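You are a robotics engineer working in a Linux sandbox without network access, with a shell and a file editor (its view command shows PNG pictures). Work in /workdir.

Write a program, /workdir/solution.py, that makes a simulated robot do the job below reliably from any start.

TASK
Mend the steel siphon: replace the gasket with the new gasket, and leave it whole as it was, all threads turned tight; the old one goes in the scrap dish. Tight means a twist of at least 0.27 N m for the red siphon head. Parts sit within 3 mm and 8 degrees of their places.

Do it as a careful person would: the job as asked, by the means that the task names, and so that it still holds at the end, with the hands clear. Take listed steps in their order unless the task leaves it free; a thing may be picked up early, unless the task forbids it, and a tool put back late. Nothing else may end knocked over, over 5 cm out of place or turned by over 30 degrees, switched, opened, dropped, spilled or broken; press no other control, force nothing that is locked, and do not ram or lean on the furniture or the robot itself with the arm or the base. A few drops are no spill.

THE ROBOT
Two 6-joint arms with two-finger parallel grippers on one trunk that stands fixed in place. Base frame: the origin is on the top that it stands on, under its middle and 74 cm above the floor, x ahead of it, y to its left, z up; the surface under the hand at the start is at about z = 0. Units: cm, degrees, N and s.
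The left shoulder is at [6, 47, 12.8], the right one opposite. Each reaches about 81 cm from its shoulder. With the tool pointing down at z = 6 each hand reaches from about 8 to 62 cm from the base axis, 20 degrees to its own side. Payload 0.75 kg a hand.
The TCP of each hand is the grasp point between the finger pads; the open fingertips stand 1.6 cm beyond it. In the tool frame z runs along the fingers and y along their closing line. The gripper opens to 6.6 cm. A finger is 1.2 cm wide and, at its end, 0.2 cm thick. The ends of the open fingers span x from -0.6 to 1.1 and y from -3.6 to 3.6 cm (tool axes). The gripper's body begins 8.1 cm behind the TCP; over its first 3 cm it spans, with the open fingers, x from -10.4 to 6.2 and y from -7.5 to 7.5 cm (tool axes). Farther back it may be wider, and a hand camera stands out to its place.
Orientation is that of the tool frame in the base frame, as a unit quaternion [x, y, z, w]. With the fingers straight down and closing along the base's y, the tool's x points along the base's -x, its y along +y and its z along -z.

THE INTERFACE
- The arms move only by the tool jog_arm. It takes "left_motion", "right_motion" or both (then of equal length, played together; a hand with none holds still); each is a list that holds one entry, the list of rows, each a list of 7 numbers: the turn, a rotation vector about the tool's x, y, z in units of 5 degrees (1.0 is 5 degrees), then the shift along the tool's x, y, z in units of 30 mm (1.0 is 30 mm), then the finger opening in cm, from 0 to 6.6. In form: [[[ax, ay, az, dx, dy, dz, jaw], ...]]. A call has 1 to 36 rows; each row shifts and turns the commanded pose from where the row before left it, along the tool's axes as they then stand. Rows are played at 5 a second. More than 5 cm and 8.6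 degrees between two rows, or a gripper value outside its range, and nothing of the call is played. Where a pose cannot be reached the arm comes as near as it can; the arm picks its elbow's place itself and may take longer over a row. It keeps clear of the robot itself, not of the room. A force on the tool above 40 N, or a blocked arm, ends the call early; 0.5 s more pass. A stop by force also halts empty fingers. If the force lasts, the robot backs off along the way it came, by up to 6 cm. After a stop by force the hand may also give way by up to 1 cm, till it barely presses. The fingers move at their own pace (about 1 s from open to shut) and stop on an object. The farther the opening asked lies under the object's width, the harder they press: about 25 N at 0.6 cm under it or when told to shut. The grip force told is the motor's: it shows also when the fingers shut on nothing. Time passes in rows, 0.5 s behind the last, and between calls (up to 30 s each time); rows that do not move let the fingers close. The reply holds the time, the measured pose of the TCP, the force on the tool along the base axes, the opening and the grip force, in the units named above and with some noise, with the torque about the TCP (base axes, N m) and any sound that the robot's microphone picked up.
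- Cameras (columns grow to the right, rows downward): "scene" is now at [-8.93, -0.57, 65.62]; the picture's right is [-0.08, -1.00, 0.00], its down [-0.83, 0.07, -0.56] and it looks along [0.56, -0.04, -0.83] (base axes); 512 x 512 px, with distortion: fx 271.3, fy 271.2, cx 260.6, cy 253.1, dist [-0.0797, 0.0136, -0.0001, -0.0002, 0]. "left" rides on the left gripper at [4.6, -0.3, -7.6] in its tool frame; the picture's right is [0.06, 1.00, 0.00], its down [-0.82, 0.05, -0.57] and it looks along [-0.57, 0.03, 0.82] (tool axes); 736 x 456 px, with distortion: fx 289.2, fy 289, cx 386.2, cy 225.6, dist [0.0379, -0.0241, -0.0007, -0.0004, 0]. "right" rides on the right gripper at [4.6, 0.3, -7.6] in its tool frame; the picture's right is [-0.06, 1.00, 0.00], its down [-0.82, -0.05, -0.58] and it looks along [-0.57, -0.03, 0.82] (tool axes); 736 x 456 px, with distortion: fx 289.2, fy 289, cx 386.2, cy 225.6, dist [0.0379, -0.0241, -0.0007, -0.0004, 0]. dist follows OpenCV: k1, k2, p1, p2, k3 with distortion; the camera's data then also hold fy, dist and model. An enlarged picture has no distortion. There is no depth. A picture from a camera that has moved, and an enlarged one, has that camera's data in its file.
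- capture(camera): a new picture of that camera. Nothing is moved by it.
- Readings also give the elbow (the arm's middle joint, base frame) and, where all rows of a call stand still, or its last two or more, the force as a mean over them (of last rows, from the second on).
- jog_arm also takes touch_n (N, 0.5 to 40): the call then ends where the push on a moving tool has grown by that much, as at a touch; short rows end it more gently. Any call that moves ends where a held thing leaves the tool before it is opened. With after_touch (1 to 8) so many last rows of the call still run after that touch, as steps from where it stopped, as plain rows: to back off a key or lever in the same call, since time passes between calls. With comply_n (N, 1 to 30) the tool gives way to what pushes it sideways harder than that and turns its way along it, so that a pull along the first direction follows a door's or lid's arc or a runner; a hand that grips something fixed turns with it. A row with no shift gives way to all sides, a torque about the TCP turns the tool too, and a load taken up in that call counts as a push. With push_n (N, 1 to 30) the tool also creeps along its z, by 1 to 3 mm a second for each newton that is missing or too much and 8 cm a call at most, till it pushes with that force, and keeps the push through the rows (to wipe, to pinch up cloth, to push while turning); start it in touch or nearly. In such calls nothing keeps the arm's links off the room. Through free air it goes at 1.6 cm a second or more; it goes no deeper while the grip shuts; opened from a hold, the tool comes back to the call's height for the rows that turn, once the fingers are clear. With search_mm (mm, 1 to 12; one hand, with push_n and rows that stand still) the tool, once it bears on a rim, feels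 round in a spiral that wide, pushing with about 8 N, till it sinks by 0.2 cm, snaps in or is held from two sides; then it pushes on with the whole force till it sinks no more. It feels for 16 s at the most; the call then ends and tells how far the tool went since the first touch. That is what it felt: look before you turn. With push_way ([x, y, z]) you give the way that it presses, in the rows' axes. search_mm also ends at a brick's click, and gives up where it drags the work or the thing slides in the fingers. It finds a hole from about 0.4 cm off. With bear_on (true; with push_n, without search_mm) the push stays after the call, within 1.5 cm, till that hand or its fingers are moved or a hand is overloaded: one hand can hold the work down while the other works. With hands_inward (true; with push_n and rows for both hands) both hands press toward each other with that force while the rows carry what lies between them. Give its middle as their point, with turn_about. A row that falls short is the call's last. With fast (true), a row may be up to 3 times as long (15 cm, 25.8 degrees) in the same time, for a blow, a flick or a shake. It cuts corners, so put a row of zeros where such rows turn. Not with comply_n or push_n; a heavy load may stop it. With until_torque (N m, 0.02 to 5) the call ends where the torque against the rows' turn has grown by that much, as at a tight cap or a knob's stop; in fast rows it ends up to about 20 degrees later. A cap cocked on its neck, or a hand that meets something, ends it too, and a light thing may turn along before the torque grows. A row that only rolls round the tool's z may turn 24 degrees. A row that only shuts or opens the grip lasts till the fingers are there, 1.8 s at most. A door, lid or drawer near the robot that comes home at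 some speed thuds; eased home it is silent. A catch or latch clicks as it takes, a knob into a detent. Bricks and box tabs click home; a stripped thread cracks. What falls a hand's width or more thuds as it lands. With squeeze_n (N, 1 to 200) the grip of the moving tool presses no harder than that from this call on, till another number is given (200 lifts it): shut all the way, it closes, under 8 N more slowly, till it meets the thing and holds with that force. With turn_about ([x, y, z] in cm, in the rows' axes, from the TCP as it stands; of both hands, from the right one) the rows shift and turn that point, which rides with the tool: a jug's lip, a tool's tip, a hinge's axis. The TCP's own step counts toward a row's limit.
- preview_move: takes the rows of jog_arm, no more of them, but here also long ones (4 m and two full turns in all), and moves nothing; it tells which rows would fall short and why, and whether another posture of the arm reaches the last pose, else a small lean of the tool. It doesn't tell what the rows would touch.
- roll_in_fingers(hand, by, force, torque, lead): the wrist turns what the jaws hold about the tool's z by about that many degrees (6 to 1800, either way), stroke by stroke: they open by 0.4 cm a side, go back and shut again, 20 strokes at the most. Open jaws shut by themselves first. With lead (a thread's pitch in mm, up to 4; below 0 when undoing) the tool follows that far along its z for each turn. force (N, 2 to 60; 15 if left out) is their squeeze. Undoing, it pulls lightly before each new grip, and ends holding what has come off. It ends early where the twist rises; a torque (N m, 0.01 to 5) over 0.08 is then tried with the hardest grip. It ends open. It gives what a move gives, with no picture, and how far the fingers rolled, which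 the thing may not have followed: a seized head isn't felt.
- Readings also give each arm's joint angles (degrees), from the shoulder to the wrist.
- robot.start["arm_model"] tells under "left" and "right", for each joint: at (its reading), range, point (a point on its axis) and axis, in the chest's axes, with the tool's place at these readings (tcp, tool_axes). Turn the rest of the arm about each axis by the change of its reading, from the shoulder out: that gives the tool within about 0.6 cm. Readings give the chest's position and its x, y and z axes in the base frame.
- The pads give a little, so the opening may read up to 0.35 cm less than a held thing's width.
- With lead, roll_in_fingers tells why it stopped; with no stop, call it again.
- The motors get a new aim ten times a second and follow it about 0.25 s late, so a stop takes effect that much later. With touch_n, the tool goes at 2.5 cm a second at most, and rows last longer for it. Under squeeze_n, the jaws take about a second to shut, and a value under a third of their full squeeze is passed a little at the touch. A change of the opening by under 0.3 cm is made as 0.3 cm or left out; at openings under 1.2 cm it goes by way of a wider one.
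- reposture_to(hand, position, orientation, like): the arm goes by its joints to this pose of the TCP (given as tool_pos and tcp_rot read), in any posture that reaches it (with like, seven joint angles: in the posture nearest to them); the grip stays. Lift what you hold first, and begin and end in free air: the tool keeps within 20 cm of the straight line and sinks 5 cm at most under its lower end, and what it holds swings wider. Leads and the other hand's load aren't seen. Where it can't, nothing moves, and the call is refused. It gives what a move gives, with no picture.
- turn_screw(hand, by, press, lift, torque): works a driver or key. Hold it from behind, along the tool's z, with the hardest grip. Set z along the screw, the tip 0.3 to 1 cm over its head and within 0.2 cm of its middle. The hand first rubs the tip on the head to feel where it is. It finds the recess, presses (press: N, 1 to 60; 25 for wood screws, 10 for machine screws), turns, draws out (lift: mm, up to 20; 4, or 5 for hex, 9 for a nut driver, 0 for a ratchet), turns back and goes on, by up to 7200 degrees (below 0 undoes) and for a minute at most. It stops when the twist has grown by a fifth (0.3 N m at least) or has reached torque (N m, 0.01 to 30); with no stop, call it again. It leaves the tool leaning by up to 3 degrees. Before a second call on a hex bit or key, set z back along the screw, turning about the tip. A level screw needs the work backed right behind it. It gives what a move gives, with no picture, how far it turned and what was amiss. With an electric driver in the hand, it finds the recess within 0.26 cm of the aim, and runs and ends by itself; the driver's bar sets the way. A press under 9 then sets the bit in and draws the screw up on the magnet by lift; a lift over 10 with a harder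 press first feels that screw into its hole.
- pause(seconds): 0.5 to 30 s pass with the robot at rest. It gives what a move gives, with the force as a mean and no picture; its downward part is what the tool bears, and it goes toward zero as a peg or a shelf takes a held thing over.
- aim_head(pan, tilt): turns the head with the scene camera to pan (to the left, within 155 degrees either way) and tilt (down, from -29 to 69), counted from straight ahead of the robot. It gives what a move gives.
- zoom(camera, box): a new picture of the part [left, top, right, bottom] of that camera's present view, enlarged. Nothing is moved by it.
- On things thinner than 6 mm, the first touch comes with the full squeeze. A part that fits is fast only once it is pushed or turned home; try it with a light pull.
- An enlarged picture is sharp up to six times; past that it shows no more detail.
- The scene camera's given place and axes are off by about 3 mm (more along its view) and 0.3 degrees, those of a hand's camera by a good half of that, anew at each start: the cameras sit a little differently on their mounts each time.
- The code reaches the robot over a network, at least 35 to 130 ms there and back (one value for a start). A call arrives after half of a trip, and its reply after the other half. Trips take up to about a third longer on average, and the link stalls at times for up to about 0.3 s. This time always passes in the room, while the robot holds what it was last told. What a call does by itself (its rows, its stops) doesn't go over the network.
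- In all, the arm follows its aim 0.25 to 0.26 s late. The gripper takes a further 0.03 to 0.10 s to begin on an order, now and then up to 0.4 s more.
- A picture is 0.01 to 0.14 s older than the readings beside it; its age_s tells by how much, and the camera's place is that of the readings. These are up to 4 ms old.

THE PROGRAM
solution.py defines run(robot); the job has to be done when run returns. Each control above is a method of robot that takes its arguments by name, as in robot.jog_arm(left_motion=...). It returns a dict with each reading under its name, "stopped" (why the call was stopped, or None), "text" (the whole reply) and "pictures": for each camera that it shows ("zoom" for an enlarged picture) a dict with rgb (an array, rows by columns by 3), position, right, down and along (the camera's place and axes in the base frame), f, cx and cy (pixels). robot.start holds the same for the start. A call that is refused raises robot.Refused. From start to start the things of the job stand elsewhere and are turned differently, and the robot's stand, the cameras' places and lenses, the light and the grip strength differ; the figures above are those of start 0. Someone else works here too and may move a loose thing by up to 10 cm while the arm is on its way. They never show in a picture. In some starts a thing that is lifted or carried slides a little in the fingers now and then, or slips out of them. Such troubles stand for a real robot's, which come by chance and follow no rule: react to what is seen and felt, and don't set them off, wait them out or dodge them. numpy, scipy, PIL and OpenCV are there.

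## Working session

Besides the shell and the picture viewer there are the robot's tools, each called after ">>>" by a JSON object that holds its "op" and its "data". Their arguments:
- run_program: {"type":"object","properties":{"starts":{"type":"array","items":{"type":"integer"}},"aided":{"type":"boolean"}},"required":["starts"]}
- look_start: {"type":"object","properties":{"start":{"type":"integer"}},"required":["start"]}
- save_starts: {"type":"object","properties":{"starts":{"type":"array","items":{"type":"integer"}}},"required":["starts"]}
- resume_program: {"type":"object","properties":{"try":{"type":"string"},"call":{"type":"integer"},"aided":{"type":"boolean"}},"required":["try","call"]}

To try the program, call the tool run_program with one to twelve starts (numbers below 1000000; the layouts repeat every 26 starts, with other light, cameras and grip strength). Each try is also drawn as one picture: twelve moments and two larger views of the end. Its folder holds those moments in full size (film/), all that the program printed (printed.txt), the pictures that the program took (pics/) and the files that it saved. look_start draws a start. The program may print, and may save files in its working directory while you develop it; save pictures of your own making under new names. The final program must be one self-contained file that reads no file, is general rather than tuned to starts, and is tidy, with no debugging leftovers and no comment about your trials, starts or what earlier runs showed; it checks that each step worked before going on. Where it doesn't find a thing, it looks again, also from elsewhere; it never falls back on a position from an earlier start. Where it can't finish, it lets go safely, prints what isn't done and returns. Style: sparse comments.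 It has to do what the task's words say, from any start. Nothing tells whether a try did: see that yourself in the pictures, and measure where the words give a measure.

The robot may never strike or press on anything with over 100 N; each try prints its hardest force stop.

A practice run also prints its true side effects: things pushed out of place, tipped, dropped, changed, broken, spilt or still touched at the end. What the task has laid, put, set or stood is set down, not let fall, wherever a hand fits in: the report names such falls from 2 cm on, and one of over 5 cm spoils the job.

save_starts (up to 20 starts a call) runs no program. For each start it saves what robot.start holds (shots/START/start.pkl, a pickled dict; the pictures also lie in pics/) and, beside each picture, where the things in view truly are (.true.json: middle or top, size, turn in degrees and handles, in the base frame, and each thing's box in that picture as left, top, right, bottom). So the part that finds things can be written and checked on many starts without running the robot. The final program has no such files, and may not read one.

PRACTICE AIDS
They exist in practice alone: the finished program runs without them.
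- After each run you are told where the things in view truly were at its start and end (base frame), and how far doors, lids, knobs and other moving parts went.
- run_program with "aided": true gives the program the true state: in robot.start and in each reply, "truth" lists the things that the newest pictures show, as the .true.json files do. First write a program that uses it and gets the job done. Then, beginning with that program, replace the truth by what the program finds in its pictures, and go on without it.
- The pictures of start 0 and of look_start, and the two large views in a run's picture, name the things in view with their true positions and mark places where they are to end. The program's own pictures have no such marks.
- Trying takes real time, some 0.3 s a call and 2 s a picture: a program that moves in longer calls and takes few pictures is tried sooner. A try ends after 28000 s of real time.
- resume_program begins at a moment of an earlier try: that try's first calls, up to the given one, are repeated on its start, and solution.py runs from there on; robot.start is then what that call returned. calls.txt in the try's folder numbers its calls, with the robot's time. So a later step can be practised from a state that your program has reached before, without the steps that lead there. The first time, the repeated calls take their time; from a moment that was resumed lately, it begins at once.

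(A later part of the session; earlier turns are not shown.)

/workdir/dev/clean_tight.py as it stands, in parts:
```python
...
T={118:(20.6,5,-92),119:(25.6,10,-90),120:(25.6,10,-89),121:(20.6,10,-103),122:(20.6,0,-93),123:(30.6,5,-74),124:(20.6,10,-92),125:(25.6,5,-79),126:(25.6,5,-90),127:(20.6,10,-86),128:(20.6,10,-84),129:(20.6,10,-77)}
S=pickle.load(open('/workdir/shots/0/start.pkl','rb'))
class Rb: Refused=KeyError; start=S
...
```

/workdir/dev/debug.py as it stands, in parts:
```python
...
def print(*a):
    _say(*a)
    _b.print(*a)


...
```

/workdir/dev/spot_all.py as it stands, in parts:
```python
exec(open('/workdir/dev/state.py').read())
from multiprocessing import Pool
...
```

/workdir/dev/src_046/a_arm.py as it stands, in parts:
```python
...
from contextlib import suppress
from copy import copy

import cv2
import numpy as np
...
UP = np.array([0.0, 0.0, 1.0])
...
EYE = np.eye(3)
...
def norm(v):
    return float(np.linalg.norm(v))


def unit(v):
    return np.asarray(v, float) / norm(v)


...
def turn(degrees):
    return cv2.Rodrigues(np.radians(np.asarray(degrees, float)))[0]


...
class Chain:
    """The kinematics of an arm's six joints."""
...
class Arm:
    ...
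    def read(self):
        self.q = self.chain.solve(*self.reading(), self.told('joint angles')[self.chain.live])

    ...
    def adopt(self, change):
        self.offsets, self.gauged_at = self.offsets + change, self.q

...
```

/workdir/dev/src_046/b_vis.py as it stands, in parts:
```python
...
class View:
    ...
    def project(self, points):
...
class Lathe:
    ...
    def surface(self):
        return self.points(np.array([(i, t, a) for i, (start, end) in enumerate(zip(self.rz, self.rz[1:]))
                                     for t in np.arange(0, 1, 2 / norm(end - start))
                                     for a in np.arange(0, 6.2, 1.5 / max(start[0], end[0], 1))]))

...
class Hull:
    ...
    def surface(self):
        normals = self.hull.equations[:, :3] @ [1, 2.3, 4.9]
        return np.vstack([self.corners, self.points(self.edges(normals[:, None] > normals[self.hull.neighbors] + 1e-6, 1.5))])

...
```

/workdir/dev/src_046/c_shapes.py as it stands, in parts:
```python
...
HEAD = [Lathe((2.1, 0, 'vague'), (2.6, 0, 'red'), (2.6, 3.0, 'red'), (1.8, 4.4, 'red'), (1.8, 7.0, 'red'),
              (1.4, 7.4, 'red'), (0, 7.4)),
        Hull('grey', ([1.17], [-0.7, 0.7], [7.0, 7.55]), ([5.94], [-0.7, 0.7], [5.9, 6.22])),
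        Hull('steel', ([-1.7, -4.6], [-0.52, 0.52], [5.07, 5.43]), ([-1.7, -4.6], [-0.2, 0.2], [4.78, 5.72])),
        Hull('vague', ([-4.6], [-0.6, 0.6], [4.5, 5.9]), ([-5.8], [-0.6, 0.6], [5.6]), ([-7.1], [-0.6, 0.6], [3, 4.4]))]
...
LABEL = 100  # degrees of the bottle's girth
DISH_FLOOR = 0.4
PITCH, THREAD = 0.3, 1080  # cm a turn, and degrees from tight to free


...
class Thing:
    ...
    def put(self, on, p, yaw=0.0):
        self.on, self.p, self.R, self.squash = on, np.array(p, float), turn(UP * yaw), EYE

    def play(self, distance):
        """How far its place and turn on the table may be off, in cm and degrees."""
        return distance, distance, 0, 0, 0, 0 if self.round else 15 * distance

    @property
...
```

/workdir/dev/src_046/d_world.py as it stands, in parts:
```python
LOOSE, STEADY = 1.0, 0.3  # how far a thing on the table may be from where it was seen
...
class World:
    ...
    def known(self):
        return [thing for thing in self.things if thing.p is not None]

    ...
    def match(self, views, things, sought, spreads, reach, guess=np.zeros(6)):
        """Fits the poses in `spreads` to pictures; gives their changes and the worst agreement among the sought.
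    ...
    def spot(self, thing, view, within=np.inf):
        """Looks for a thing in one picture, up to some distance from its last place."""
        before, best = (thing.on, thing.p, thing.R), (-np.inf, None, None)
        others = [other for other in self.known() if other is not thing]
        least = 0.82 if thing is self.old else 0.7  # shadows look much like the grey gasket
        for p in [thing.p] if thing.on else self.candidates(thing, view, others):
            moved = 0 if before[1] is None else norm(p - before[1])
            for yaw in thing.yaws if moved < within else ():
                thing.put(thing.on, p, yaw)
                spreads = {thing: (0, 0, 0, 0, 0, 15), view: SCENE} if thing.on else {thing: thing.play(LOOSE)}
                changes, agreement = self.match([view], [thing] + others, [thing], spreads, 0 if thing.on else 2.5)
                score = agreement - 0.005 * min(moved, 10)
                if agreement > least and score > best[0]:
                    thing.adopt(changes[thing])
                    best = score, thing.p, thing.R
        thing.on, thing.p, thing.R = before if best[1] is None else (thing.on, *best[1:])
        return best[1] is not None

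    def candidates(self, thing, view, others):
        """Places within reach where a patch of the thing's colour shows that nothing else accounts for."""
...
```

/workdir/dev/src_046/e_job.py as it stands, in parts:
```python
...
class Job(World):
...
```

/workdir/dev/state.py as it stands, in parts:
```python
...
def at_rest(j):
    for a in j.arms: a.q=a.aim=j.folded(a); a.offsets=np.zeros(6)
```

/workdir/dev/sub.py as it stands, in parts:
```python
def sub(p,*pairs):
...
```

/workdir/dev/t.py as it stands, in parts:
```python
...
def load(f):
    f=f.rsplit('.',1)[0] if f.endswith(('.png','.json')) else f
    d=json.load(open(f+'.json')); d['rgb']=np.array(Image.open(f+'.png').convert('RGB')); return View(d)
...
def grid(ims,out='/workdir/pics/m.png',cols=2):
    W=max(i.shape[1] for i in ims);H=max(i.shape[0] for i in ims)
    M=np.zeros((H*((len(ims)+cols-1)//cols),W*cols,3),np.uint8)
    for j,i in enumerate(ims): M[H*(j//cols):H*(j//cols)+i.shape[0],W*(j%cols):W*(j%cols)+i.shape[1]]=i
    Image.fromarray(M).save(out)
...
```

View /workdir/pics/m.png

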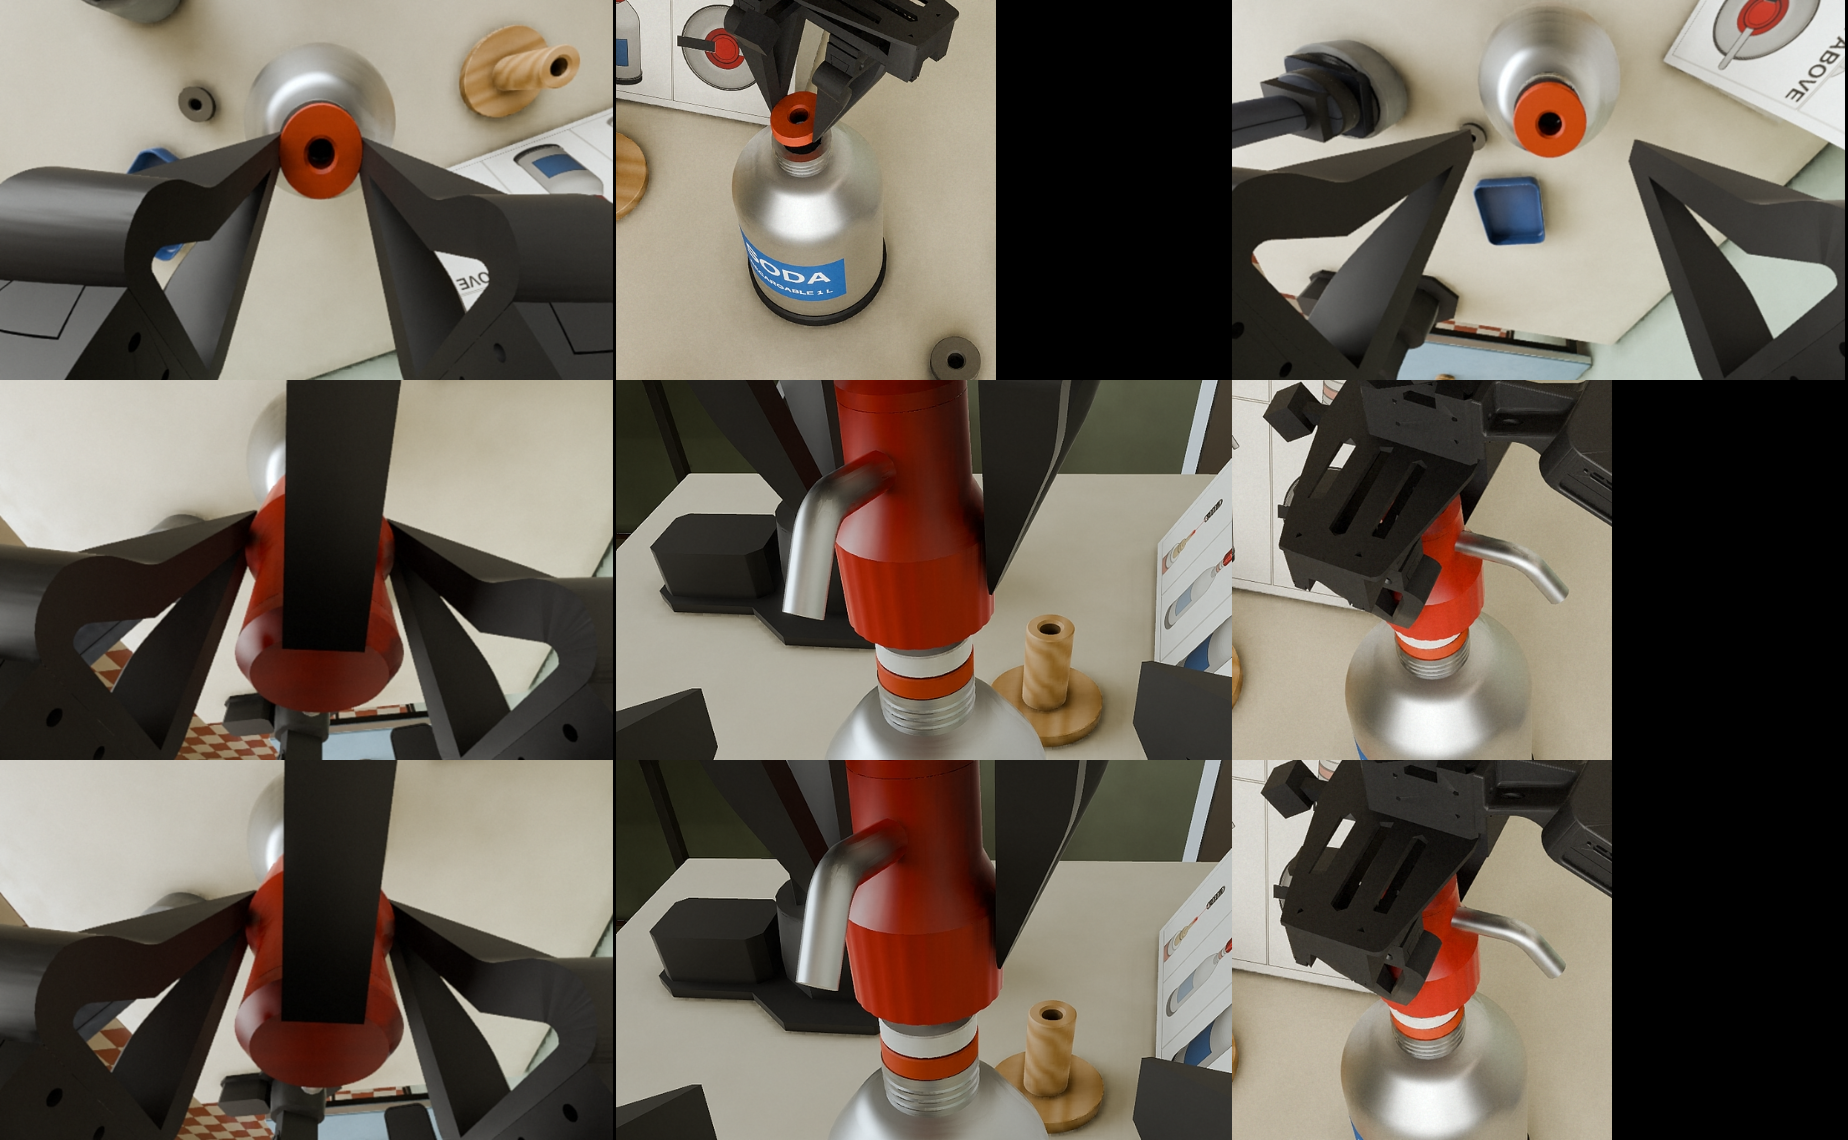

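>>> {"op": "run_program", "data": {"starts": [130,131,132,133,134,135,136,137,138,139,140,141], "aided": false}}

```text
start 130: the program ran to its end; ended at 981 s after 645 calls; force stops 0; side effects: none; picture: runs/047_start130/film.png
truly, at the start (base frame, cm): new gasket middle [18.1, 18.8, 0.8], turned 129.0 degrees; red siphon head middle [25.6, 4.5, 21.1], turned -90.0 degrees; scrap dish top [19.2, -22.6, 0.4], turned -63.0 degrees; steel siphon bottle middle [25.6, 5.0, 9.3], turned -90.0 degrees; tube stand middle [30.6, 25.0, 3.8], turned -90.0 degrees; scrap dish middle [19.2, -22.6, 1.3], turned -63.0 degrees
truly, at the end (base frame, cm): red siphon head middle [25.6, 4.5, 21.1], turned -89.0 degrees; gasket middle [19.2, -23.0, 1.2], turned 166.0 degrees; scrap dish top [19.2, -22.6, 0.4], turned -63.0 degrees; leaflet middle [52.9, 38.8, 13.3], turned -93.0 degrees; tube stand middle [30.6, 25.0, 3.8], turned -90.0 degrees; scrap dish middle [19.2, -22.6, 1.3], turned -63.0 degrees
The gasket is replaced, the head is tight and the old gasket is in the dish.

start 131: the program ran to its end; ended at 838 s after 653 calls; force stops 0; side effects: none; picture: runs/047_start131/film.png
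truly, at the start (base frame, cm): new gasket middle [6.2, 17.7, 0.8], turned 121.0 degrees; red siphon head middle [25.6, 4.5, 21.1], turned -90.0 degrees; scrap dish top [14.2, -13.2, 0.4], turned -84.0 degrees; tube stand middle [30.6, 25.0, 3.8], turned -90.0 degrees; steel siphon bottle middle [25.6, 5.0, 9.3], turned -90.0 degrees; leaflet middle [50.8, 39.6, 13.3], turned -83.0 degrees
truly, at the end (base frame, cm): new gasket middle [25.7, 5.3, 18.6], turned -119.0 degrees; white dip tube middle [25.7, 5.3, 12.8], turned -90.0 degrees; brass valve middle [25.7, 5.3, 21.9], turned -90.0 degrees; valve spring middle [25.6, 5.3, 22.7], turned -90.0 degrees; red siphon head middle [-1.2, 13.3, 2.3], turned -112.0 degrees; gasket middle [11.2, 5.6, 0.8], turned 137.0 degrees; scrap dish top [14.2, -13.2, 0.4], turned -84.0 degrees; leaflet middle [50.8, 39.6, 13.3], turned -83.0 degrees; tube stand middle [30.6, 25.0, 3.8], turned -90.0 degrees
While putting the head on: the head slipped out of the left hand.
While putting the head on: the head was not found.
While putting the head on: the head was not found.
While putting the head on: the head was not found.
While putting the head on: the head was not found.
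While putting the head on: the head was not found.
Not done: putting the head on, tightening the head, putting the old gasket in the dish.

start 132: the program ran to its end; ended at 910 s after 667 calls; force stops 0; side effects: none; picture: runs/047_start132/film.png
truly, at the start (base frame, cm): new gasket middle [17.9, 27.2, 0.8], turned 113.0 degrees; red siphon head middle [30.6, 9.5, 21.1], turned -90.0 degrees; scrap dish top [13.0, -9.7, 0.4], turned -92.0 degrees; tube stand middle [35.6, 30.0, 3.8], turned -90.0 degrees; steel siphon bottle middle [30.6, 10.0, 9.3], turned -90.0 degrees; leaflet middle [55.7, 42.3, 13.3], turned -84.0 degrees
truly, at the end (base frame, cm): red siphon head middle [30.5, 9.4, 21.1], turned -88.0 degrees; gasket middle [13.1, -9.7, 1.2], turned -166.0 degrees; scrap dish top [13.0, -9.7, 0.4], turned -92.0 degrees; leaflet middle [55.7, 42.3, 13.3], turned -84.0 degrees; tube stand middle [35.6, 30.0, 3.8], turned -90.0 degrees
The gasket is replaced, the head is tight and the old gasket is in the dish.

start 133: the program ran to its end; ended at 514 s after 383 calls; force stops 0; side effects: none; picture: runs/047_start133/film.png
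truly, at the start (base frame, cm): new gasket middle [4.9, 20.2, 0.8], turned -54.0 degrees; red siphon head middle [20.6, 9.5, 21.1], turned -90.0 degrees; scrap dish top [20.2, -22.3, 0.4], turned -89.0 degrees; steel siphon bottle middle [20.6, 10.0, 9.3], turned -90.0 degrees; tube stand middle [25.6, 30.0, 3.8], turned -90.0 degrees; leaflet middle [45.9, 32.8, 13.3], turned -100.0 degrees; scrap dish middle [20.2, -22.3, 1.3], turned -89.0 degrees
truly, at the end (base frame, cm): new gasket middle [20.5, 10.0, 18.6], turned 41.0 degrees; white dip tube middle [39.1, 9.2, 1.3], turned 74.0 degrees; brass valve middle [24.8, 3.9, 0.9], turned 144.0 degrees; valve spring middle [32.5, -9.2, 0.8], turned 153.0 degrees; red siphon head middle [7.1, 10.6, 3.8], turned -165.0 degrees; gasket middle [13.2, -4.5, 0.8], turned -120.0 degrees; scrap dish top [20.2, -22.3, 0.4], turned -89.0 degrees; leaflet middle [45.9, 32.8, 13.3], turned -100.0 degrees; tube stand middle [25.6, 30.0, 3.8], turned -90.0 degrees; scrap dish middle [20.2, -22.3, 1.3], turned -89.0 degrees
While putting the dip tube back: the dip tube slipped out of the right hand.
While putting the dip tube back: the dip tube is neither in the hand nor in the bottle.
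While putting the dip tube back: the dip tube is neither in the hand nor in the bottle.
While putting the dip tube back: the dip tube is neither in the hand nor in the bottle.
While putting the dip tube back: the dip tube is neither in the hand nor in the bottle.
While putting the dip tube back: the dip tube is neither in the hand nor in the bottle.
Not done: putting the dip tube back, putting the head on, tightening the head, putting the old gasket in the dish.

start 134: the program ran to its end; ended at 920 s after 658 calls; force stops 0; side effects: none; picture: runs/047_start134/film.png
truly, at the start (base frame, cm): new gasket middle [29.9, 18.2, 0.8], turned -175.0 degrees; red siphon head middle [20.6, 9.5, 21.1], turned -90.0 degrees; scrap dish top [20.6, -22.8, 0.4], turned -107.0 degrees; steel siphon bottle middle [20.6, 10.0, 9.3], turned -90.0 degrees; tube stand middle [25.6, 30.0, 3.8], turned -90.0 degrees; leaflet middle [46.7, 43.7, 13.3], turned -92.0 degrees; scrap dish middle [20.6, -22.8, 1.3], turned -107.0 degrees
truly, at the end (base frame, cm): red siphon head middle [20.5, 9.8, 21.1], turned -90.0 degrees; gasket middle [20.5, -22.6, 1.2], turned -180.0 degrees; scrap dish top [20.6, -22.8, 0.4], turned -107.0 degrees; leaflet middle [46.7, 43.7, 13.3], turned -92.0 degrees; tube stand middle [25.6, 30.0, 3.8], turned -90.0 degrees; scrap dish middle [20.6, -22.8, 1.3], turned -107.0 degrees
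The gasket is replaced, the head is tight and the old gasket is in the dish.

start 135: the program ran to its end; ended at 1029 s after 688 calls; force stops 0; side effects: none; picture: runs/047_start135/film.png
truly, at the start (base frame, cm): new gasket middle [9.5, 18.8, 0.8], turned 98.0 degrees; red siphon head middle [20.6, 9.5, 21.1], turned -90.0 degrees; scrap dish top [16.2, -15.1, 0.4], turned -66.0 degrees; tube stand middle [25.6, 30.0, 3.8], turned -90.0 degrees; leaflet middle [42.3, 50.6, 13.3], turned -90.0 degrees; steel siphon bottle middle [20.6, 10.0, 9.3], turned -90.0 degrees
truly, at the end (base frame, cm): red siphon head middle [20.2, 10.2, 21.1], turned -99.0 degrees; gasket middle [16.0, -15.0, 1.2], turned -161.0 degrees; scrap dish top [16.3, -15.0, 0.4], turned -66.0 degrees; leaflet middle [42.3, 50.6, 13.3], turned -90.0 degrees; tube stand middle [25.6, 30.0, 3.8], turned -90.0 degrees
While putting the head on: the head did not show as expected.
The gasket is replaced, the head is tight and the old gasket is in the dish.

start 136: the program ran to its end; ended at 992 s after 683 calls; force stops 0; side effects: none; picture: runs/047_start136/film.png
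truly, at the start (base frame, cm): new gasket middle [10.8, 1.3, 0.8], turned 77.0 degrees; red siphon head middle [20.6, -0.5, 21.1], turned -90.0 degrees; scrap dish top [0.1, -16.2, 0.4], turned -92.0 degrees; steel siphon bottle middle [20.6, 0.0, 9.3], turned -90.0 degrees; leaflet middle [45.3, 31.0, 13.3], turned -100.0 degrees; tube stand middle [25.6, 20.0, 3.8], turned -90.0 degrees; scrap dish middle [0.1, -16.2, 1.3], turned -92.0 degrees
truly, at the end (base frame, cm): red siphon head middle [20.6, -0.6, 21.1], turned -91.0 degrees; gasket middle [0.0, -16.3, 1.2], turned 78.0 degrees; scrap dish top [0.1, -16.2, 0.4], turned -92.0 degrees; leaflet middle [45.3, 31.0, 13.3], turned -100.0 degrees; tube stand middle [25.6, 20.0, 3.8], turned -90.0 degrees
While putting the old gasket in the dish: the old gasket did not show as expected.
The gasket is replaced, the head is tight and the old gasket is in the dish.

start 137: the program ran to its end; ended at 921 s after 635 calls; force stops 0; side effects: none; picture: runs/047_start137/film.png
truly, at the start (base frame, cm): new gasket middle [21.5, 21.3, 0.8], turned 50.0 degrees; red siphon head middle [25.6, 9.5, 21.1], turned -90.0 degrees; scrap dish top [22.3, -11.4, 0.4], turned -124.0 degrees; tube stand middle [30.6, 30.0, 3.8], turned -90.0 degrees; steel siphon bottle middle [25.6, 10.0, 9.3], turned -90.0 degrees; leaflet middle [49.4, 49.3, 13.3], turned -86.0 degrees
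truly, at the end (base frame, cm): red siphon head middle [25.5, 9.3, 21.1], turned -87.0 degrees; gasket middle [22.3, -11.5, 1.2], turned -84.0 degrees; scrap dish top [22.3, -11.4, 0.4], turned -124.0 degrees; leaflet middle [49.4, 49.3, 13.3], turned -86.0 degrees; tube stand middle [30.6, 30.0, 3.8], turned -90.0 degrees
The gasket is replaced, the head is tight and the old gasket is in the dish.

start 138: the program ran to its end; ended at 958 s after 703 calls; force stops 0; side effects: none; picture: runs/047_start138/film.png
truly, at the start (base frame, cm): new gasket middle [24.8, 36.4, 0.8], turned -150.0 degrees; red siphon head middle [25.6, 4.5, 21.1], turned -90.0 degrees; scrap dish top [21.3, -14.0, 0.4], turned -71.0 degrees; tube stand middle [30.6, 25.0, 3.8], turned -90.0 degrees; leaflet middle [50.9, 40.4, 13.3], turned -81.0 degrees; steel siphon bottle middle [25.6, 5.0, 9.3], turned -90.0 degrees
truly, at the end (base frame, cm): red siphon head middle [25.7, 4.8, 21.1], turned -87.0 degrees; gasket middle [21.3, -13.7, 1.2], turned 145.0 degrees; scrap dish top [21.3, -14.0, 0.4], turned -71.0 degrees; leaflet middle [50.9, 40.4, 13.3], turned -81.0 degrees; tube stand middle [30.6, 25.0, 3.8], turned -90.0 degrees
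While putting the old gasket in the dish: the old gasket did not show as expected.
The gasket is replaced, the head is tight and the old gasket is in the dish.

start 139: the program ran to its end; ended at 925 s after 627 calls; force stops 0; side effects: none; picture: runs/047_start139/film.png
truly, at the start (base frame, cm): new gasket middle [14.3, 20.9, 0.8], turned 16.0 degrees; red siphon head middle [30.6, 9.5, 21.1], turned -90.0 degrees; scrap dish top [11.9, -12.7, 0.4], turned -76.0 degrees; steel siphon bottle middle [30.6, 10.0, 9.3], turned -90.0 degrees; tube stand middle [35.6, 30.0, 3.8], turned -90.0 degrees
truly, at the end (base frame, cm): red siphon head middle [30.9, 9.7, 21.1], turned -88.0 degrees; gasket middle [11.8, -12.6, 1.2], turned 149.0 degrees; scrap dish top [11.9, -12.6, 0.4], turned -76.0 degrees; leaflet middle [54.7, 48.6, 13.3], turned -83.0 degrees; tube stand middle [35.6, 30.0, 3.8], turned -90.0 degrees
The gasket is replaced, the head is tight and the old gasket is in the dish.

start 140: the program ran to its end; ended at 921 s after 681 calls; force stops 0; side effects: none; picture: runs/047_start140/film.png
truly, at the start (base frame, cm): new gasket middle [10.0, 25.7, 0.8], turned 48.0 degrees; red siphon head middle [30.6, 9.5, 21.1], turned -90.0 degrees; scrap dish top [23.2, -5.6, 0.4], turned -74.0 degrees; steel siphon bottle middle [30.6, 10.0, 9.3], turned -90.0 degrees; tube stand middle [35.6, 30.0, 3.8], turned -90.0 degrees
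truly, at the end (base frame, cm): red siphon head middle [30.8, 9.8, 21.1], turned -89.0 degrees; gasket middle [23.1, -5.8, 1.2], turned -71.0 degrees; scrap dish top [23.2, -5.6, 0.4], turned -74.0 degrees; leaflet middle [55.4, 46.6, 13.3], turned -96.0 degrees; tube stand middle [35.6, 30.0, 3.8], turned -90.0 degrees
While fitting the new gasket: the new gasket did not show as expected.
The gasket is replaced, the head is tight and the old gasket is in the dish.

start 141: the program ran to its end; ended at 932 s after 684 calls; force stops 0; side effects: none; picture: runs/047_start141/film.png
truly, at the start (base frame, cm): new gasket middle [14.1, 22.3, 0.8], turned 47.0 degrees; red siphon head middle [30.6, 9.5, 21.1], turned -90.0 degrees; scrap dish top [26.3, -6.2, 0.4], turned -109.0 degrees; steel siphon bottle middle [30.6, 10.0, 9.3], turned -90.0 degrees; tube stand middle [35.6, 30.0, 3.8], turned -90.0 degrees
truly, at the end (base frame, cm): red siphon head middle [30.5, 9.4, 21.1], turned -94.0 degrees; gasket middle [26.7, -6.6, 1.2], turned 65.0 degrees; scrap dish top [26.3, -6.2, 0.4], turned -109.0 degrees; leaflet middle [54.6, 51.5, 13.3], turned -91.0 degrees; tube stand middle [35.6, 30.0, 3.8], turned -90.0 degrees
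The gasket is replaced, the head is tight and the old gasket is in the dish.
```

View /workdir/runs/047_start131/film.png

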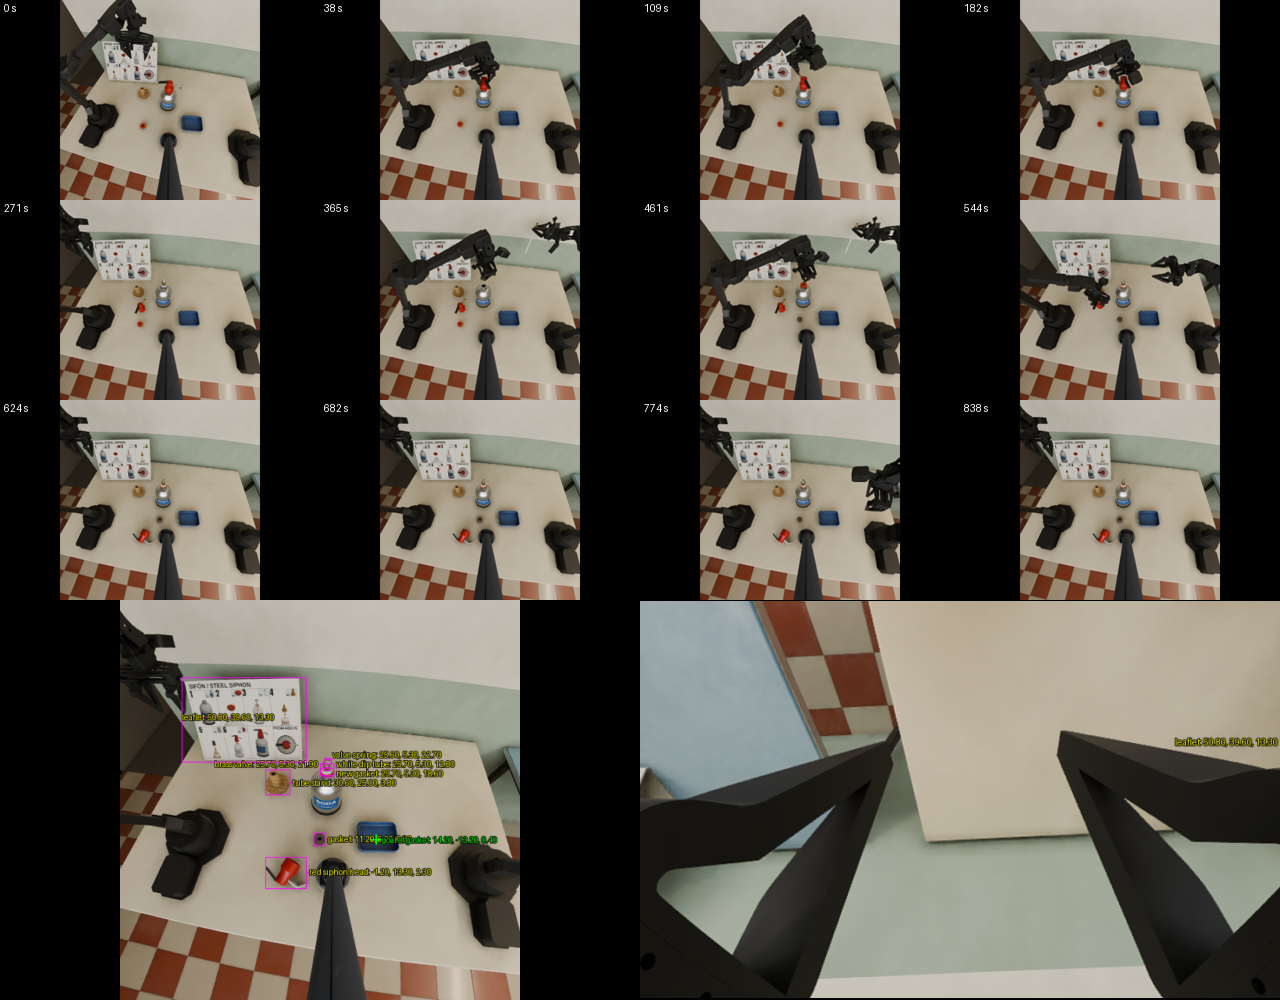

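View /workdir/runs/047_start133/film.png

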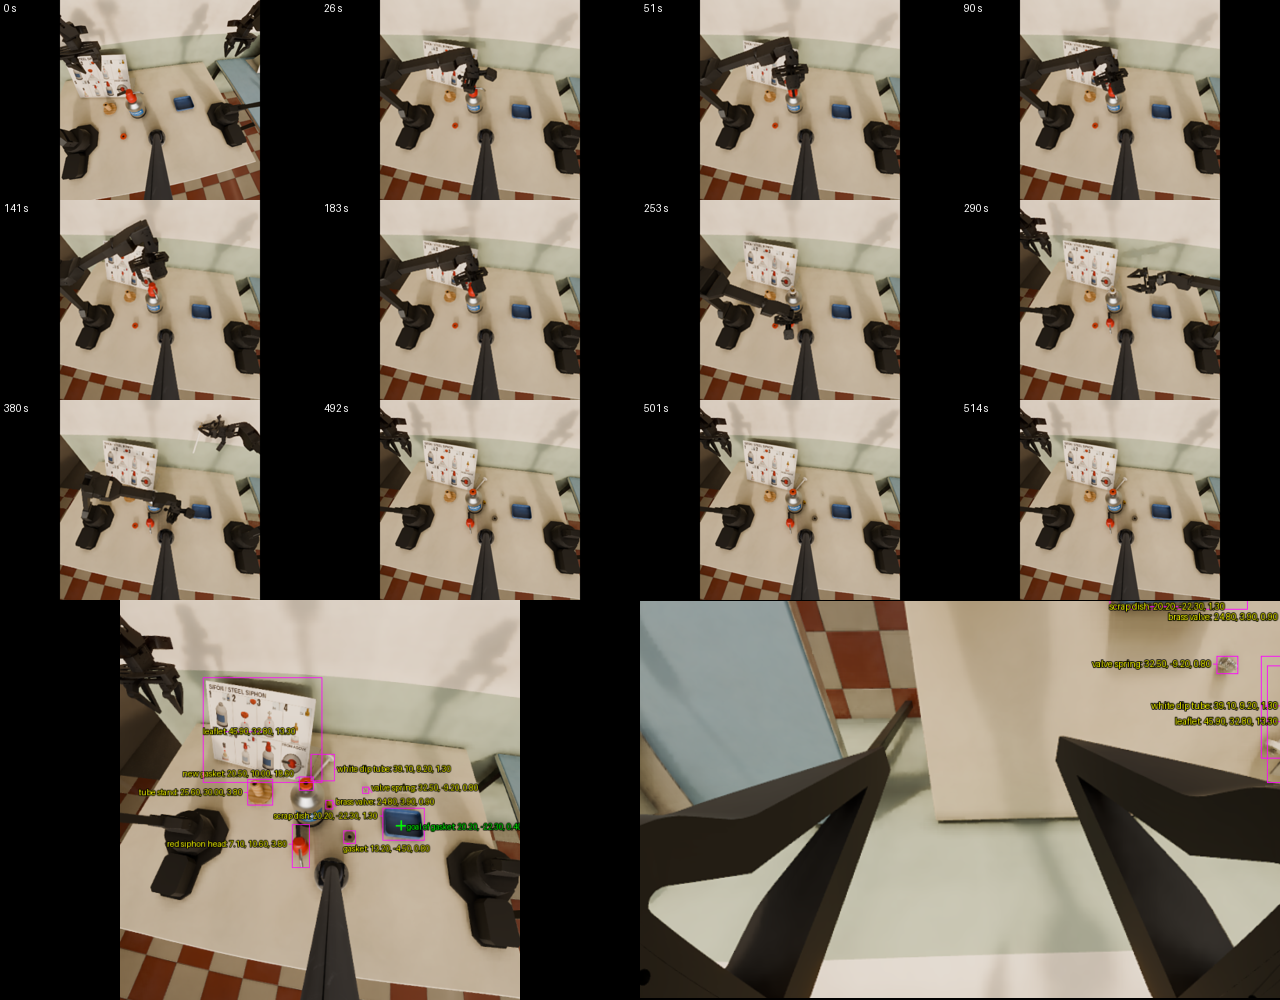

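```bash
cd /workdir; for s in 131 133; do echo == $s; grep -n reposture runs/047_start$s/calls.txt | cut -d: -f2 | tr '\n' ';'; echo; ls runs/047_start$s/pics/*.png | xargs -n1 basename | sed 's/.png//' | tail -75 | tr '\n' ' '; echo; done; ls; ls dev; cat NOTES* notes* 2>/dev/null | head -50
```

```text
== 131
1 1.3 s reposture_to;3 2.1 s reposture_to;206 283.0 s reposture_to;412 552.9 s reposture_to;414 555.0 s reposture_to;420 565.2 s reposture_to;467 622.7 s reposture_to;469 624.2 s reposture_to;513 676.6 s reposture_to;515 678.1 s reposture_to;559 730.3 s reposture_to;561 731.8 s reposture_to;605 783.2 s reposture_to;607 784.7 s reposture_to;651 836.1 s reposture_to;653 837.6 s reposture_to;
372_left 385_left 386_zoom 390_scene 391_zoom 395_right 396_zoom 399_right 400_zoom 416_right 420_scene 421_zoom 422_scene 431_left 436_left 464_scene 465_zoom 466_scene 467_zoom 471_left 475_left 479_left 483_left 491_right 495_right 499_right 503_right 511_scene 512_zoom 513_scene 514_zoom 518_left 522_left 526_left 530_left 537_right 542_right 546_right 550_right 558_scene 559_zoom 560_scene 561_zoom 565_left 569_left 573_left 577_left 584_right 589_right 593_right 597_right 605_scene 606_zoom 607_scene 608_zoom 612_left 616_left 620_left 624_left 631_right 635_right 640_right 644_right 652_scene 653_zoom 654_scene 655_zoom 659_left 663_left 667_left 671_left 678_right 682_right 686_right 691_right 
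== 133
1 0.8 s reposture_to;3 1.6 s reposture_to;192 284.2 s reposture_to;343 475.0 s reposture_to;347 479.7 s reposture_to;350 486.7 s reposture_to;357 494.9 s reposture_to;359 496.4 s reposture_to;363 499.1 s reposture_to;365 500.7 s reposture_to;369 503.6 s reposture_to;371 505.1 s reposture_to;375 507.8 s reposture_to;377 509.4 s reposture_to;381 512.1 s reposture_to;383 513.7 s reposture_to;
000_left 000_right 000_scene 002_left 004_right 010_scene 011_scene 016_left 021_left 022_zoom 024_zoom 045_left 046_zoom 071_left 072_zoom 093_left 094_zoom 117_left 118_zoom 138_left 139_zoom 156_left 157_zoom 175_left 176_zoom 188_zoom 190_scene 197_left 198_zoom 216_scene 217_scene 229_right 231_right 240_right 241_zoom 243_scene 244_zoom 253_left 259_left 283_zoom 285_scene 293_left 294_zoom 307_scene 315_left 318_left 332_left 333_zoom 340_left 341_zoom 358_left 372_left 373_zoom 377_scene 378_zoom 392_scene 393_zoom 398_scene 399_zoom 404_scene 405_zoom 410_scene 411_zoom 416_scene 417_zoom 
__pycache__
build.sh
dev
last.sh
mk.sh
mont.py
pics
runs
shots
solution.py
src
start0
base.py
clean_tight.py
debug.py
drift.py
e1.py
e2.py
e3.py
e4.py
e5.py
e6.py
e7.py
e8.py
e9.py
ecc.py
exp_tube.py
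extract.py
final_035.py
final_042.py
final_046.py
fuzz.sh
g.py
geo1.py
harness.py
holes.py
holes2.py
mc.py
mock.py
mocks.sh
moved.py
movetest.py
neck.py
pinch.py
plantest.py
record.py
shapes.py
sight.py
slides.py
spot_all.py
spot_old.py
src_035
src_037
src_039
src_042
src_043
src_045pre
src_046
state.py
sub.py
t.py
tidy.py
tight.py
tools.py
touch.py
vis.py
vis_old.py
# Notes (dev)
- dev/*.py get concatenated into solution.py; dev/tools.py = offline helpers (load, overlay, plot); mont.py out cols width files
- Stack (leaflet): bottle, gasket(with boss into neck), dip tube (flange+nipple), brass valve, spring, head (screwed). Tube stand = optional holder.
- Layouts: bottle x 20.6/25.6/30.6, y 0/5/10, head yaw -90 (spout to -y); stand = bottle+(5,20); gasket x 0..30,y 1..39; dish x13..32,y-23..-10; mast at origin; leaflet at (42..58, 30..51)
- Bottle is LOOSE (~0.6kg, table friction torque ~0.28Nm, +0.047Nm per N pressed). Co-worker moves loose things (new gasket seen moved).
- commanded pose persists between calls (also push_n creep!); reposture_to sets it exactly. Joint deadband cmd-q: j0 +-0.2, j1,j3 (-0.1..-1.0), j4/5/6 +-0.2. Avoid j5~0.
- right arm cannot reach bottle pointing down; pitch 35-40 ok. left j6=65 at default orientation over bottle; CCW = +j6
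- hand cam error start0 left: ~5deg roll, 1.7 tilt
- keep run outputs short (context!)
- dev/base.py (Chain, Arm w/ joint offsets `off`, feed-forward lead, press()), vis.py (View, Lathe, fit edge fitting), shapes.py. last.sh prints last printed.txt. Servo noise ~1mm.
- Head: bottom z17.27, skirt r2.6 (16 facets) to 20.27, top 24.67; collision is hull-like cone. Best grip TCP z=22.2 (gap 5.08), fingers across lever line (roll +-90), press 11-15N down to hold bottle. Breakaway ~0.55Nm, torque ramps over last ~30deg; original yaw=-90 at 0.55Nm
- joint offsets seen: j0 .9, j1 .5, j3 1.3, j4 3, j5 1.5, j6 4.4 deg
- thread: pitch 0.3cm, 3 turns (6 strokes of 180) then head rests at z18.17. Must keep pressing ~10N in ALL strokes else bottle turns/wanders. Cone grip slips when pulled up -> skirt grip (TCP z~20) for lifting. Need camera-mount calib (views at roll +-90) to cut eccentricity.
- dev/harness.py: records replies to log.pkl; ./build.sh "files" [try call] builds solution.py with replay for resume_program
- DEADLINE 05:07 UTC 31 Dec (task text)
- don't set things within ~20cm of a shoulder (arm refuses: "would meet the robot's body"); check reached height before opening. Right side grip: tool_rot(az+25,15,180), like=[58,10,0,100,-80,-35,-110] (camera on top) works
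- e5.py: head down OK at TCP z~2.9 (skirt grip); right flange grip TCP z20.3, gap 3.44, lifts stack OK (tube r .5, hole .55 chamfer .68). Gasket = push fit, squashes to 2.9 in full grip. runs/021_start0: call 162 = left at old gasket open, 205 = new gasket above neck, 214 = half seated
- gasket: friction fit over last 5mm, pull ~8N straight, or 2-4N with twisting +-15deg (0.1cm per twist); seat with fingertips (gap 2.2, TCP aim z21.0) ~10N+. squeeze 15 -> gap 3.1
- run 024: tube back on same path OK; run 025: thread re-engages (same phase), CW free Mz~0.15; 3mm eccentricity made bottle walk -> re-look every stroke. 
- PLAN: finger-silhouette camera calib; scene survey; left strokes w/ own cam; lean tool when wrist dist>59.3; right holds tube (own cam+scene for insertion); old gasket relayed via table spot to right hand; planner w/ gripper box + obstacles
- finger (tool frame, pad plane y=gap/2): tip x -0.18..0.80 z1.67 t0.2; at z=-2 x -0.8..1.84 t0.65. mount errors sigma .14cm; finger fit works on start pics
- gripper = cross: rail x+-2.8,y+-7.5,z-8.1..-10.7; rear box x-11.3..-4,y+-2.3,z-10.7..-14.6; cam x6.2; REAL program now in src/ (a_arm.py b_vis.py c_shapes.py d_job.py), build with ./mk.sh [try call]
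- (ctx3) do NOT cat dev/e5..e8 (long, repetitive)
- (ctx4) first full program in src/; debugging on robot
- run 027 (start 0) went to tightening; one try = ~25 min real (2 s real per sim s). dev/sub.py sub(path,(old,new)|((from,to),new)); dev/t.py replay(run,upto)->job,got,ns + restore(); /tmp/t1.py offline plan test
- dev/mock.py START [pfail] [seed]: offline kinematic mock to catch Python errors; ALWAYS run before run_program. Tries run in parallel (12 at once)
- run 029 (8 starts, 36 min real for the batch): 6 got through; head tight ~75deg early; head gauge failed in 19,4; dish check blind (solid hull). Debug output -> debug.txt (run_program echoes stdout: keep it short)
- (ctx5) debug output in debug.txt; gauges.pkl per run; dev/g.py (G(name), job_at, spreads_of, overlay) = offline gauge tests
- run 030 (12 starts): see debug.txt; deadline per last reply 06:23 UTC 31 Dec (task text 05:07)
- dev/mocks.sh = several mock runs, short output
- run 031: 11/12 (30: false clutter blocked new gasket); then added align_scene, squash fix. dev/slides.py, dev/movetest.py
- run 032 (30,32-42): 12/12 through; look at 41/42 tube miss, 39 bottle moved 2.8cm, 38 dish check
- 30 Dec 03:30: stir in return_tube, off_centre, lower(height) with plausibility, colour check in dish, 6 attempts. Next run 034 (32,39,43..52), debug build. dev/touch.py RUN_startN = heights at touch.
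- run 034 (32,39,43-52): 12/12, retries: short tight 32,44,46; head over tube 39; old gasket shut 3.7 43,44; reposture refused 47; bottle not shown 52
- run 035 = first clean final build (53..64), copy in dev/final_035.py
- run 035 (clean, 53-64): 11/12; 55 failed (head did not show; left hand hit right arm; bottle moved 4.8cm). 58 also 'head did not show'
```

```bash
cd /workdir; export OMP_NUM_THREADS=1
python3 - <<'E'
exec(open('dev/t.py').read())
d='runs/047_start131/pics/'
ims=[]
for n in ('466_scene','467_zoom','471_left','475_left','479_left','483_left'):
    v=load(d+n); uv=v.project(np.array([-1.2,13.3,2.3])); r=int(12*v.f[0]/norm(v.p-[-1.2,13.3,2.3]))
    print(n,uv.round(),r)
    if np.all(uv>0) and np.all(uv<v.size):
        x,y=uv.astype(int); ims.append(cv2.resize(v.rgb[max(y-r,0):y+r,max(x-r,0):x+r],(420,420),interpolation=cv2.INTER_CUBIC))
grid(ims,cols=3)
# stable stances of the model
P=surface([(s,np.zeros(3),EYE) for s in HEAD])
P=np.vstack([P]+[[(r*np.cos(a),r*np.sin(a),z) for a in np.arange(0,6.28,0.05)] for r,z in ((2.6,0),(2.6,3),(1.8,7),(1.4,7.4))])
for com in (3.0,3.5,4.0):
    res={}
    rng=np.random.default_rng(0)
    for k in range(300):
        n=unit(rng.normal(size=3)); h=lambda n: -((P-[0,0,com])@n).min(); s=0.1
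        for it in range(400):
            m=unit(n+s*rng.normal(size=3)*rng.random())
            if h(m)<h(n): n=m
            if it%50==49: s*=0.7
        key=tuple((n*4).round()); res.setdefault(key,[]).append((n,h(n)))
    print(com,[(len(v),np.mean([a for a,b in v],0).round(2).tolist(),round(v[0][1],2)) for v in res.values() if len(v)>3])
S=pickle.load(open('shots/0/start.pkl','rb')); print(Chain(S['arm_model']['left'],np.zeros(3)).limits)
E
```

```text
466_scene [212. 351.] 48
467_zoom [105. 528.] 138
471_left [  88. -245.] 69
475_left [258. -69.] 86
479_left [291. 113.] 85
483_left [  99. -111.] 69
3.0 [(48, [-0.0, -0.0, 1.0], np.float64(3.0)), (42, [0.2, -0.96, -0.2], np.float64(2.55)), (14, [0.06, 0.0, -1.0], np.float64(4.47)), (32, [-0.18, 0.96, -0.2], np.float64(2.55)), (32, [-0.17, -0.97, -0.2], np.float64(2.55)), (45, [0.18, 0.96, -0.2], np.float64(2.55)), (38, [0.02, -0.98, -0.2], np.float64(2.55)), (32, [-0.02, 0.98, -0.2], np.float64(2.55)), (5, [-0.87, 0.03, 0.49], np.float64(3.74))]
3.5 [(43, [-0.0, -0.0, 1.0], np.float64(3.5)), (42, [0.19, -0.96, -0.2], np.float64(2.45)), (21, [0.06, 0.0, -1.0], np.float64(3.98)), (36, [-0.01, 0.98, -0.2], np.float64(2.45)), (39, [0.02, -0.98, -0.2], np.float64(2.45)), (4, [-0.3, -0.95, -0.04], np.float64(2.59)), (32, [-0.18, 0.96, -0.2], np.float64(2.45)), (33, [-0.18, -0.96, -0.2], np.float64(2.45)), (41, [0.18, 0.96, -0.2], np.float64(2.45))]
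4.0 [(35, [-0.0, -0.0, 1.0], np.float64(4.0)), (50, [0.19, -0.96, -0.2], np.float64(2.35)), (28, [0.06, 0.0, -1.0], np.float64(3.48)), (28, [-0.01, -0.98, -0.2], np.float64(2.35)), (37, [-0.18, -0.96, -0.19], np.float64(2.42)), (32, [-0.18, 0.96, -0.19], np.float64(2.35)), (38, [-0.01, 0.98, -0.2], np.float64(2.35)), (42, [0.18, 0.96, -0.2], np.float64(2.35))]
[[-175.  175.]
 [-104.   70.]
 [   2.  178.]
 [-175.  175.]
 [-105.  126.]
 [-175.  175.]]
```

View /workdir/pics/m.png

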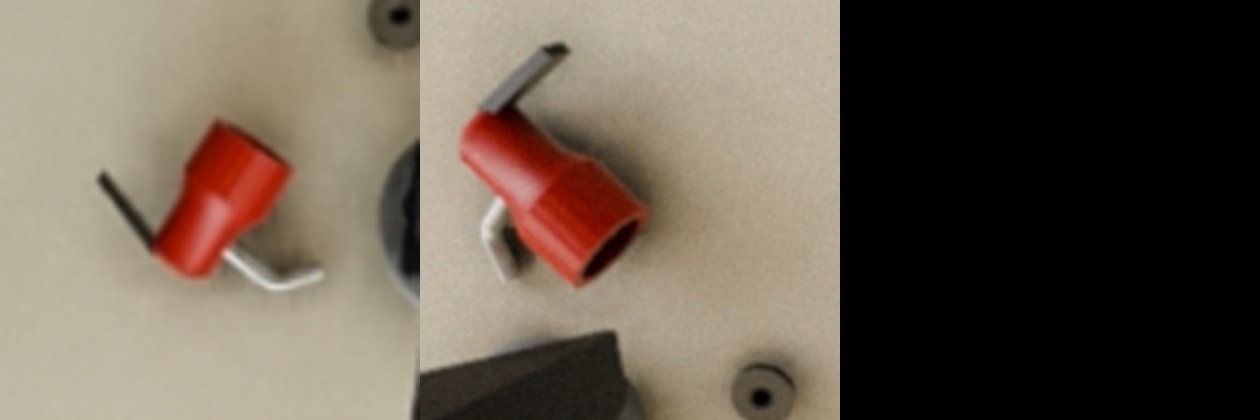

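```bash
cd /workdir; export OMP_NUM_THREADS=1; python3 - <<'E'
exec(open('dev/sub.py').read())
sub('src/c_shapes.py',
("""DISH_FLOOR = 0.4
""","""DISH_FLOOR = 0.4
TIPPED = 101  # degrees from upright of a head that lies on its side
"""),
("""    def play(self, distance):
        \"\"\"How far its place and turn on the table may be off, in cm and degrees.\"\"\"
        return distance, distance, 0, 0, 0, 0 if self.round else 15 * distance
""","""    def tip(self, degrees):
        \"\"\"Lays it on its side, about the line of its lever and spout.\"\"\"
        self.R = self.R @ turn([degrees, 0, 0])
        self.p = self.p + UP * 2.45 - 3.5 * self.R[:, 2]

    def play(self, distance):
        \"\"\"How far its place and turn on the table may be off, in cm and degrees.\"\"\"
        rocking = (0.2, 8, 8) if self.fallen else (0, 0, 0)
        return distance, distance, *rocking, 0 if self.round else 15 * distance

    @property
    def fallen(self):
        return self.on is None and self.R[2, 2] < 0.5
"""))
sub('src/d_world.py',
("""        for p in [thing.p] if thing.on else self.candidates(thing, view, others):
            moved = 0 if before[1] is None else norm(p - before[1])
            for yaw in thing.yaws if moved < within else ():
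                thing.put(thing.on, p, yaw)
""","""        tips = (0, TIPPED, -TIPPED) if thing is self.head and not thing.on else (0,)
        for p in [thing.p] if thing.on else self.candidates(thing, view, others):
            moved = 0 if before[1] is None else norm(p - before[1])
            for tip, yaw in product(tips, thing.yaws) if moved < within else ():
                thing.put(thing.on, p, yaw)
                if tip:
                    thing.tip(tip)
"""))
sub('src/a_arm.py',("from copy import copy\n","from copy import copy\nfrom itertools import product\n"))
E
cat > /tmp/t1.py <<'E'
exec(open('/workdir/dev/state.py').read())
from multiprocessing import Pool
S=pickle.load(open('/workdir/shots/0/start.pkl','rb'))
class Rb: Refused=KeyError; start=S
def job():
    j=Job(Rb); at_rest(j); j.bottle.put(None,[25.6,5,0]); j.dish.put(None,[14.2,-13.2,0],-84); j.stand.put(None,[30.6,25,0]); j.old.put(None,[11.2,5.6,0]); return j
def table(j,v):
    out=[]
    for p in j.candidates(j.head,v,[t for t in j.known() if t is not j.head]):
        r={}
        for tip,yaw in product((0,TIPPED,-TIPPED),j.head.yaws):
            j.head.put(None,p,yaw)
            if tip: j.head.tip(tip)
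            ch,a=j.match([v],[j.head]+[t for t in j.known() if t is not j.head],[j.head],{j.head:j.head.play(LOOSE)},2.5)
            if a>r.get(tip,(0,))[0]: j.head.adopt(ch[j.head]); r[tip]=(round(a,2),j.head.p.round(1).tolist(),round(j.head.yaw),j.head.R[2].round(2).tolist())
        out.append(r)
    return out
def one(n):
    j=job(); v=load('/workdir/runs/047_start131/pics/'+n); t=time.time(); return n,table(j,v),round(time.time()-t,1)
with Pool(3) as p:
    for r in p.map(one,['466_scene','467_zoom','479_left']): print(r)
E
python3 /tmp/t1.py | sed 's/np.float64//g'; nproc
```

```text
('466_scene', [{0: ((0.65), [0.4, 12.5, 0.0], -178, [0.0, 0.0, 1.0]), 101: ((0.88), [2.8, 11.8, 3.1], -109, [-0.09, 0.99, -0.08]), -101: ((1.0), [2.7, 11.5, 3.1], 66, [0.01, -1.0, -0.06])}], 10.9)
('467_zoom', [{0: ((0.64), [0.5, 12.5, 0.0], -179, [0.0, 0.0, 1.0]), 101: ((0.64), [2.8, 11.6, 3.1], -116, [0.0, 0.98, -0.2]), -101: ((0.83), [1.3, 14.8, 3.1], 161, [-0.01, -0.99, -0.15])}], 10.6)
('479_left', [{0: ((0.42), [-5.3, 15.2, 0.0], -38, [0.0, 0.0, 1.0]), 101: ((0.68), [-2.2, 11.7, 3.2], -108, [-0.15, 0.97, -0.21]), -101: ((1.0), [-2.1, 11.5, 3.2], 66, [0.09, -0.99, -0.12])}], 10.9)
1
```

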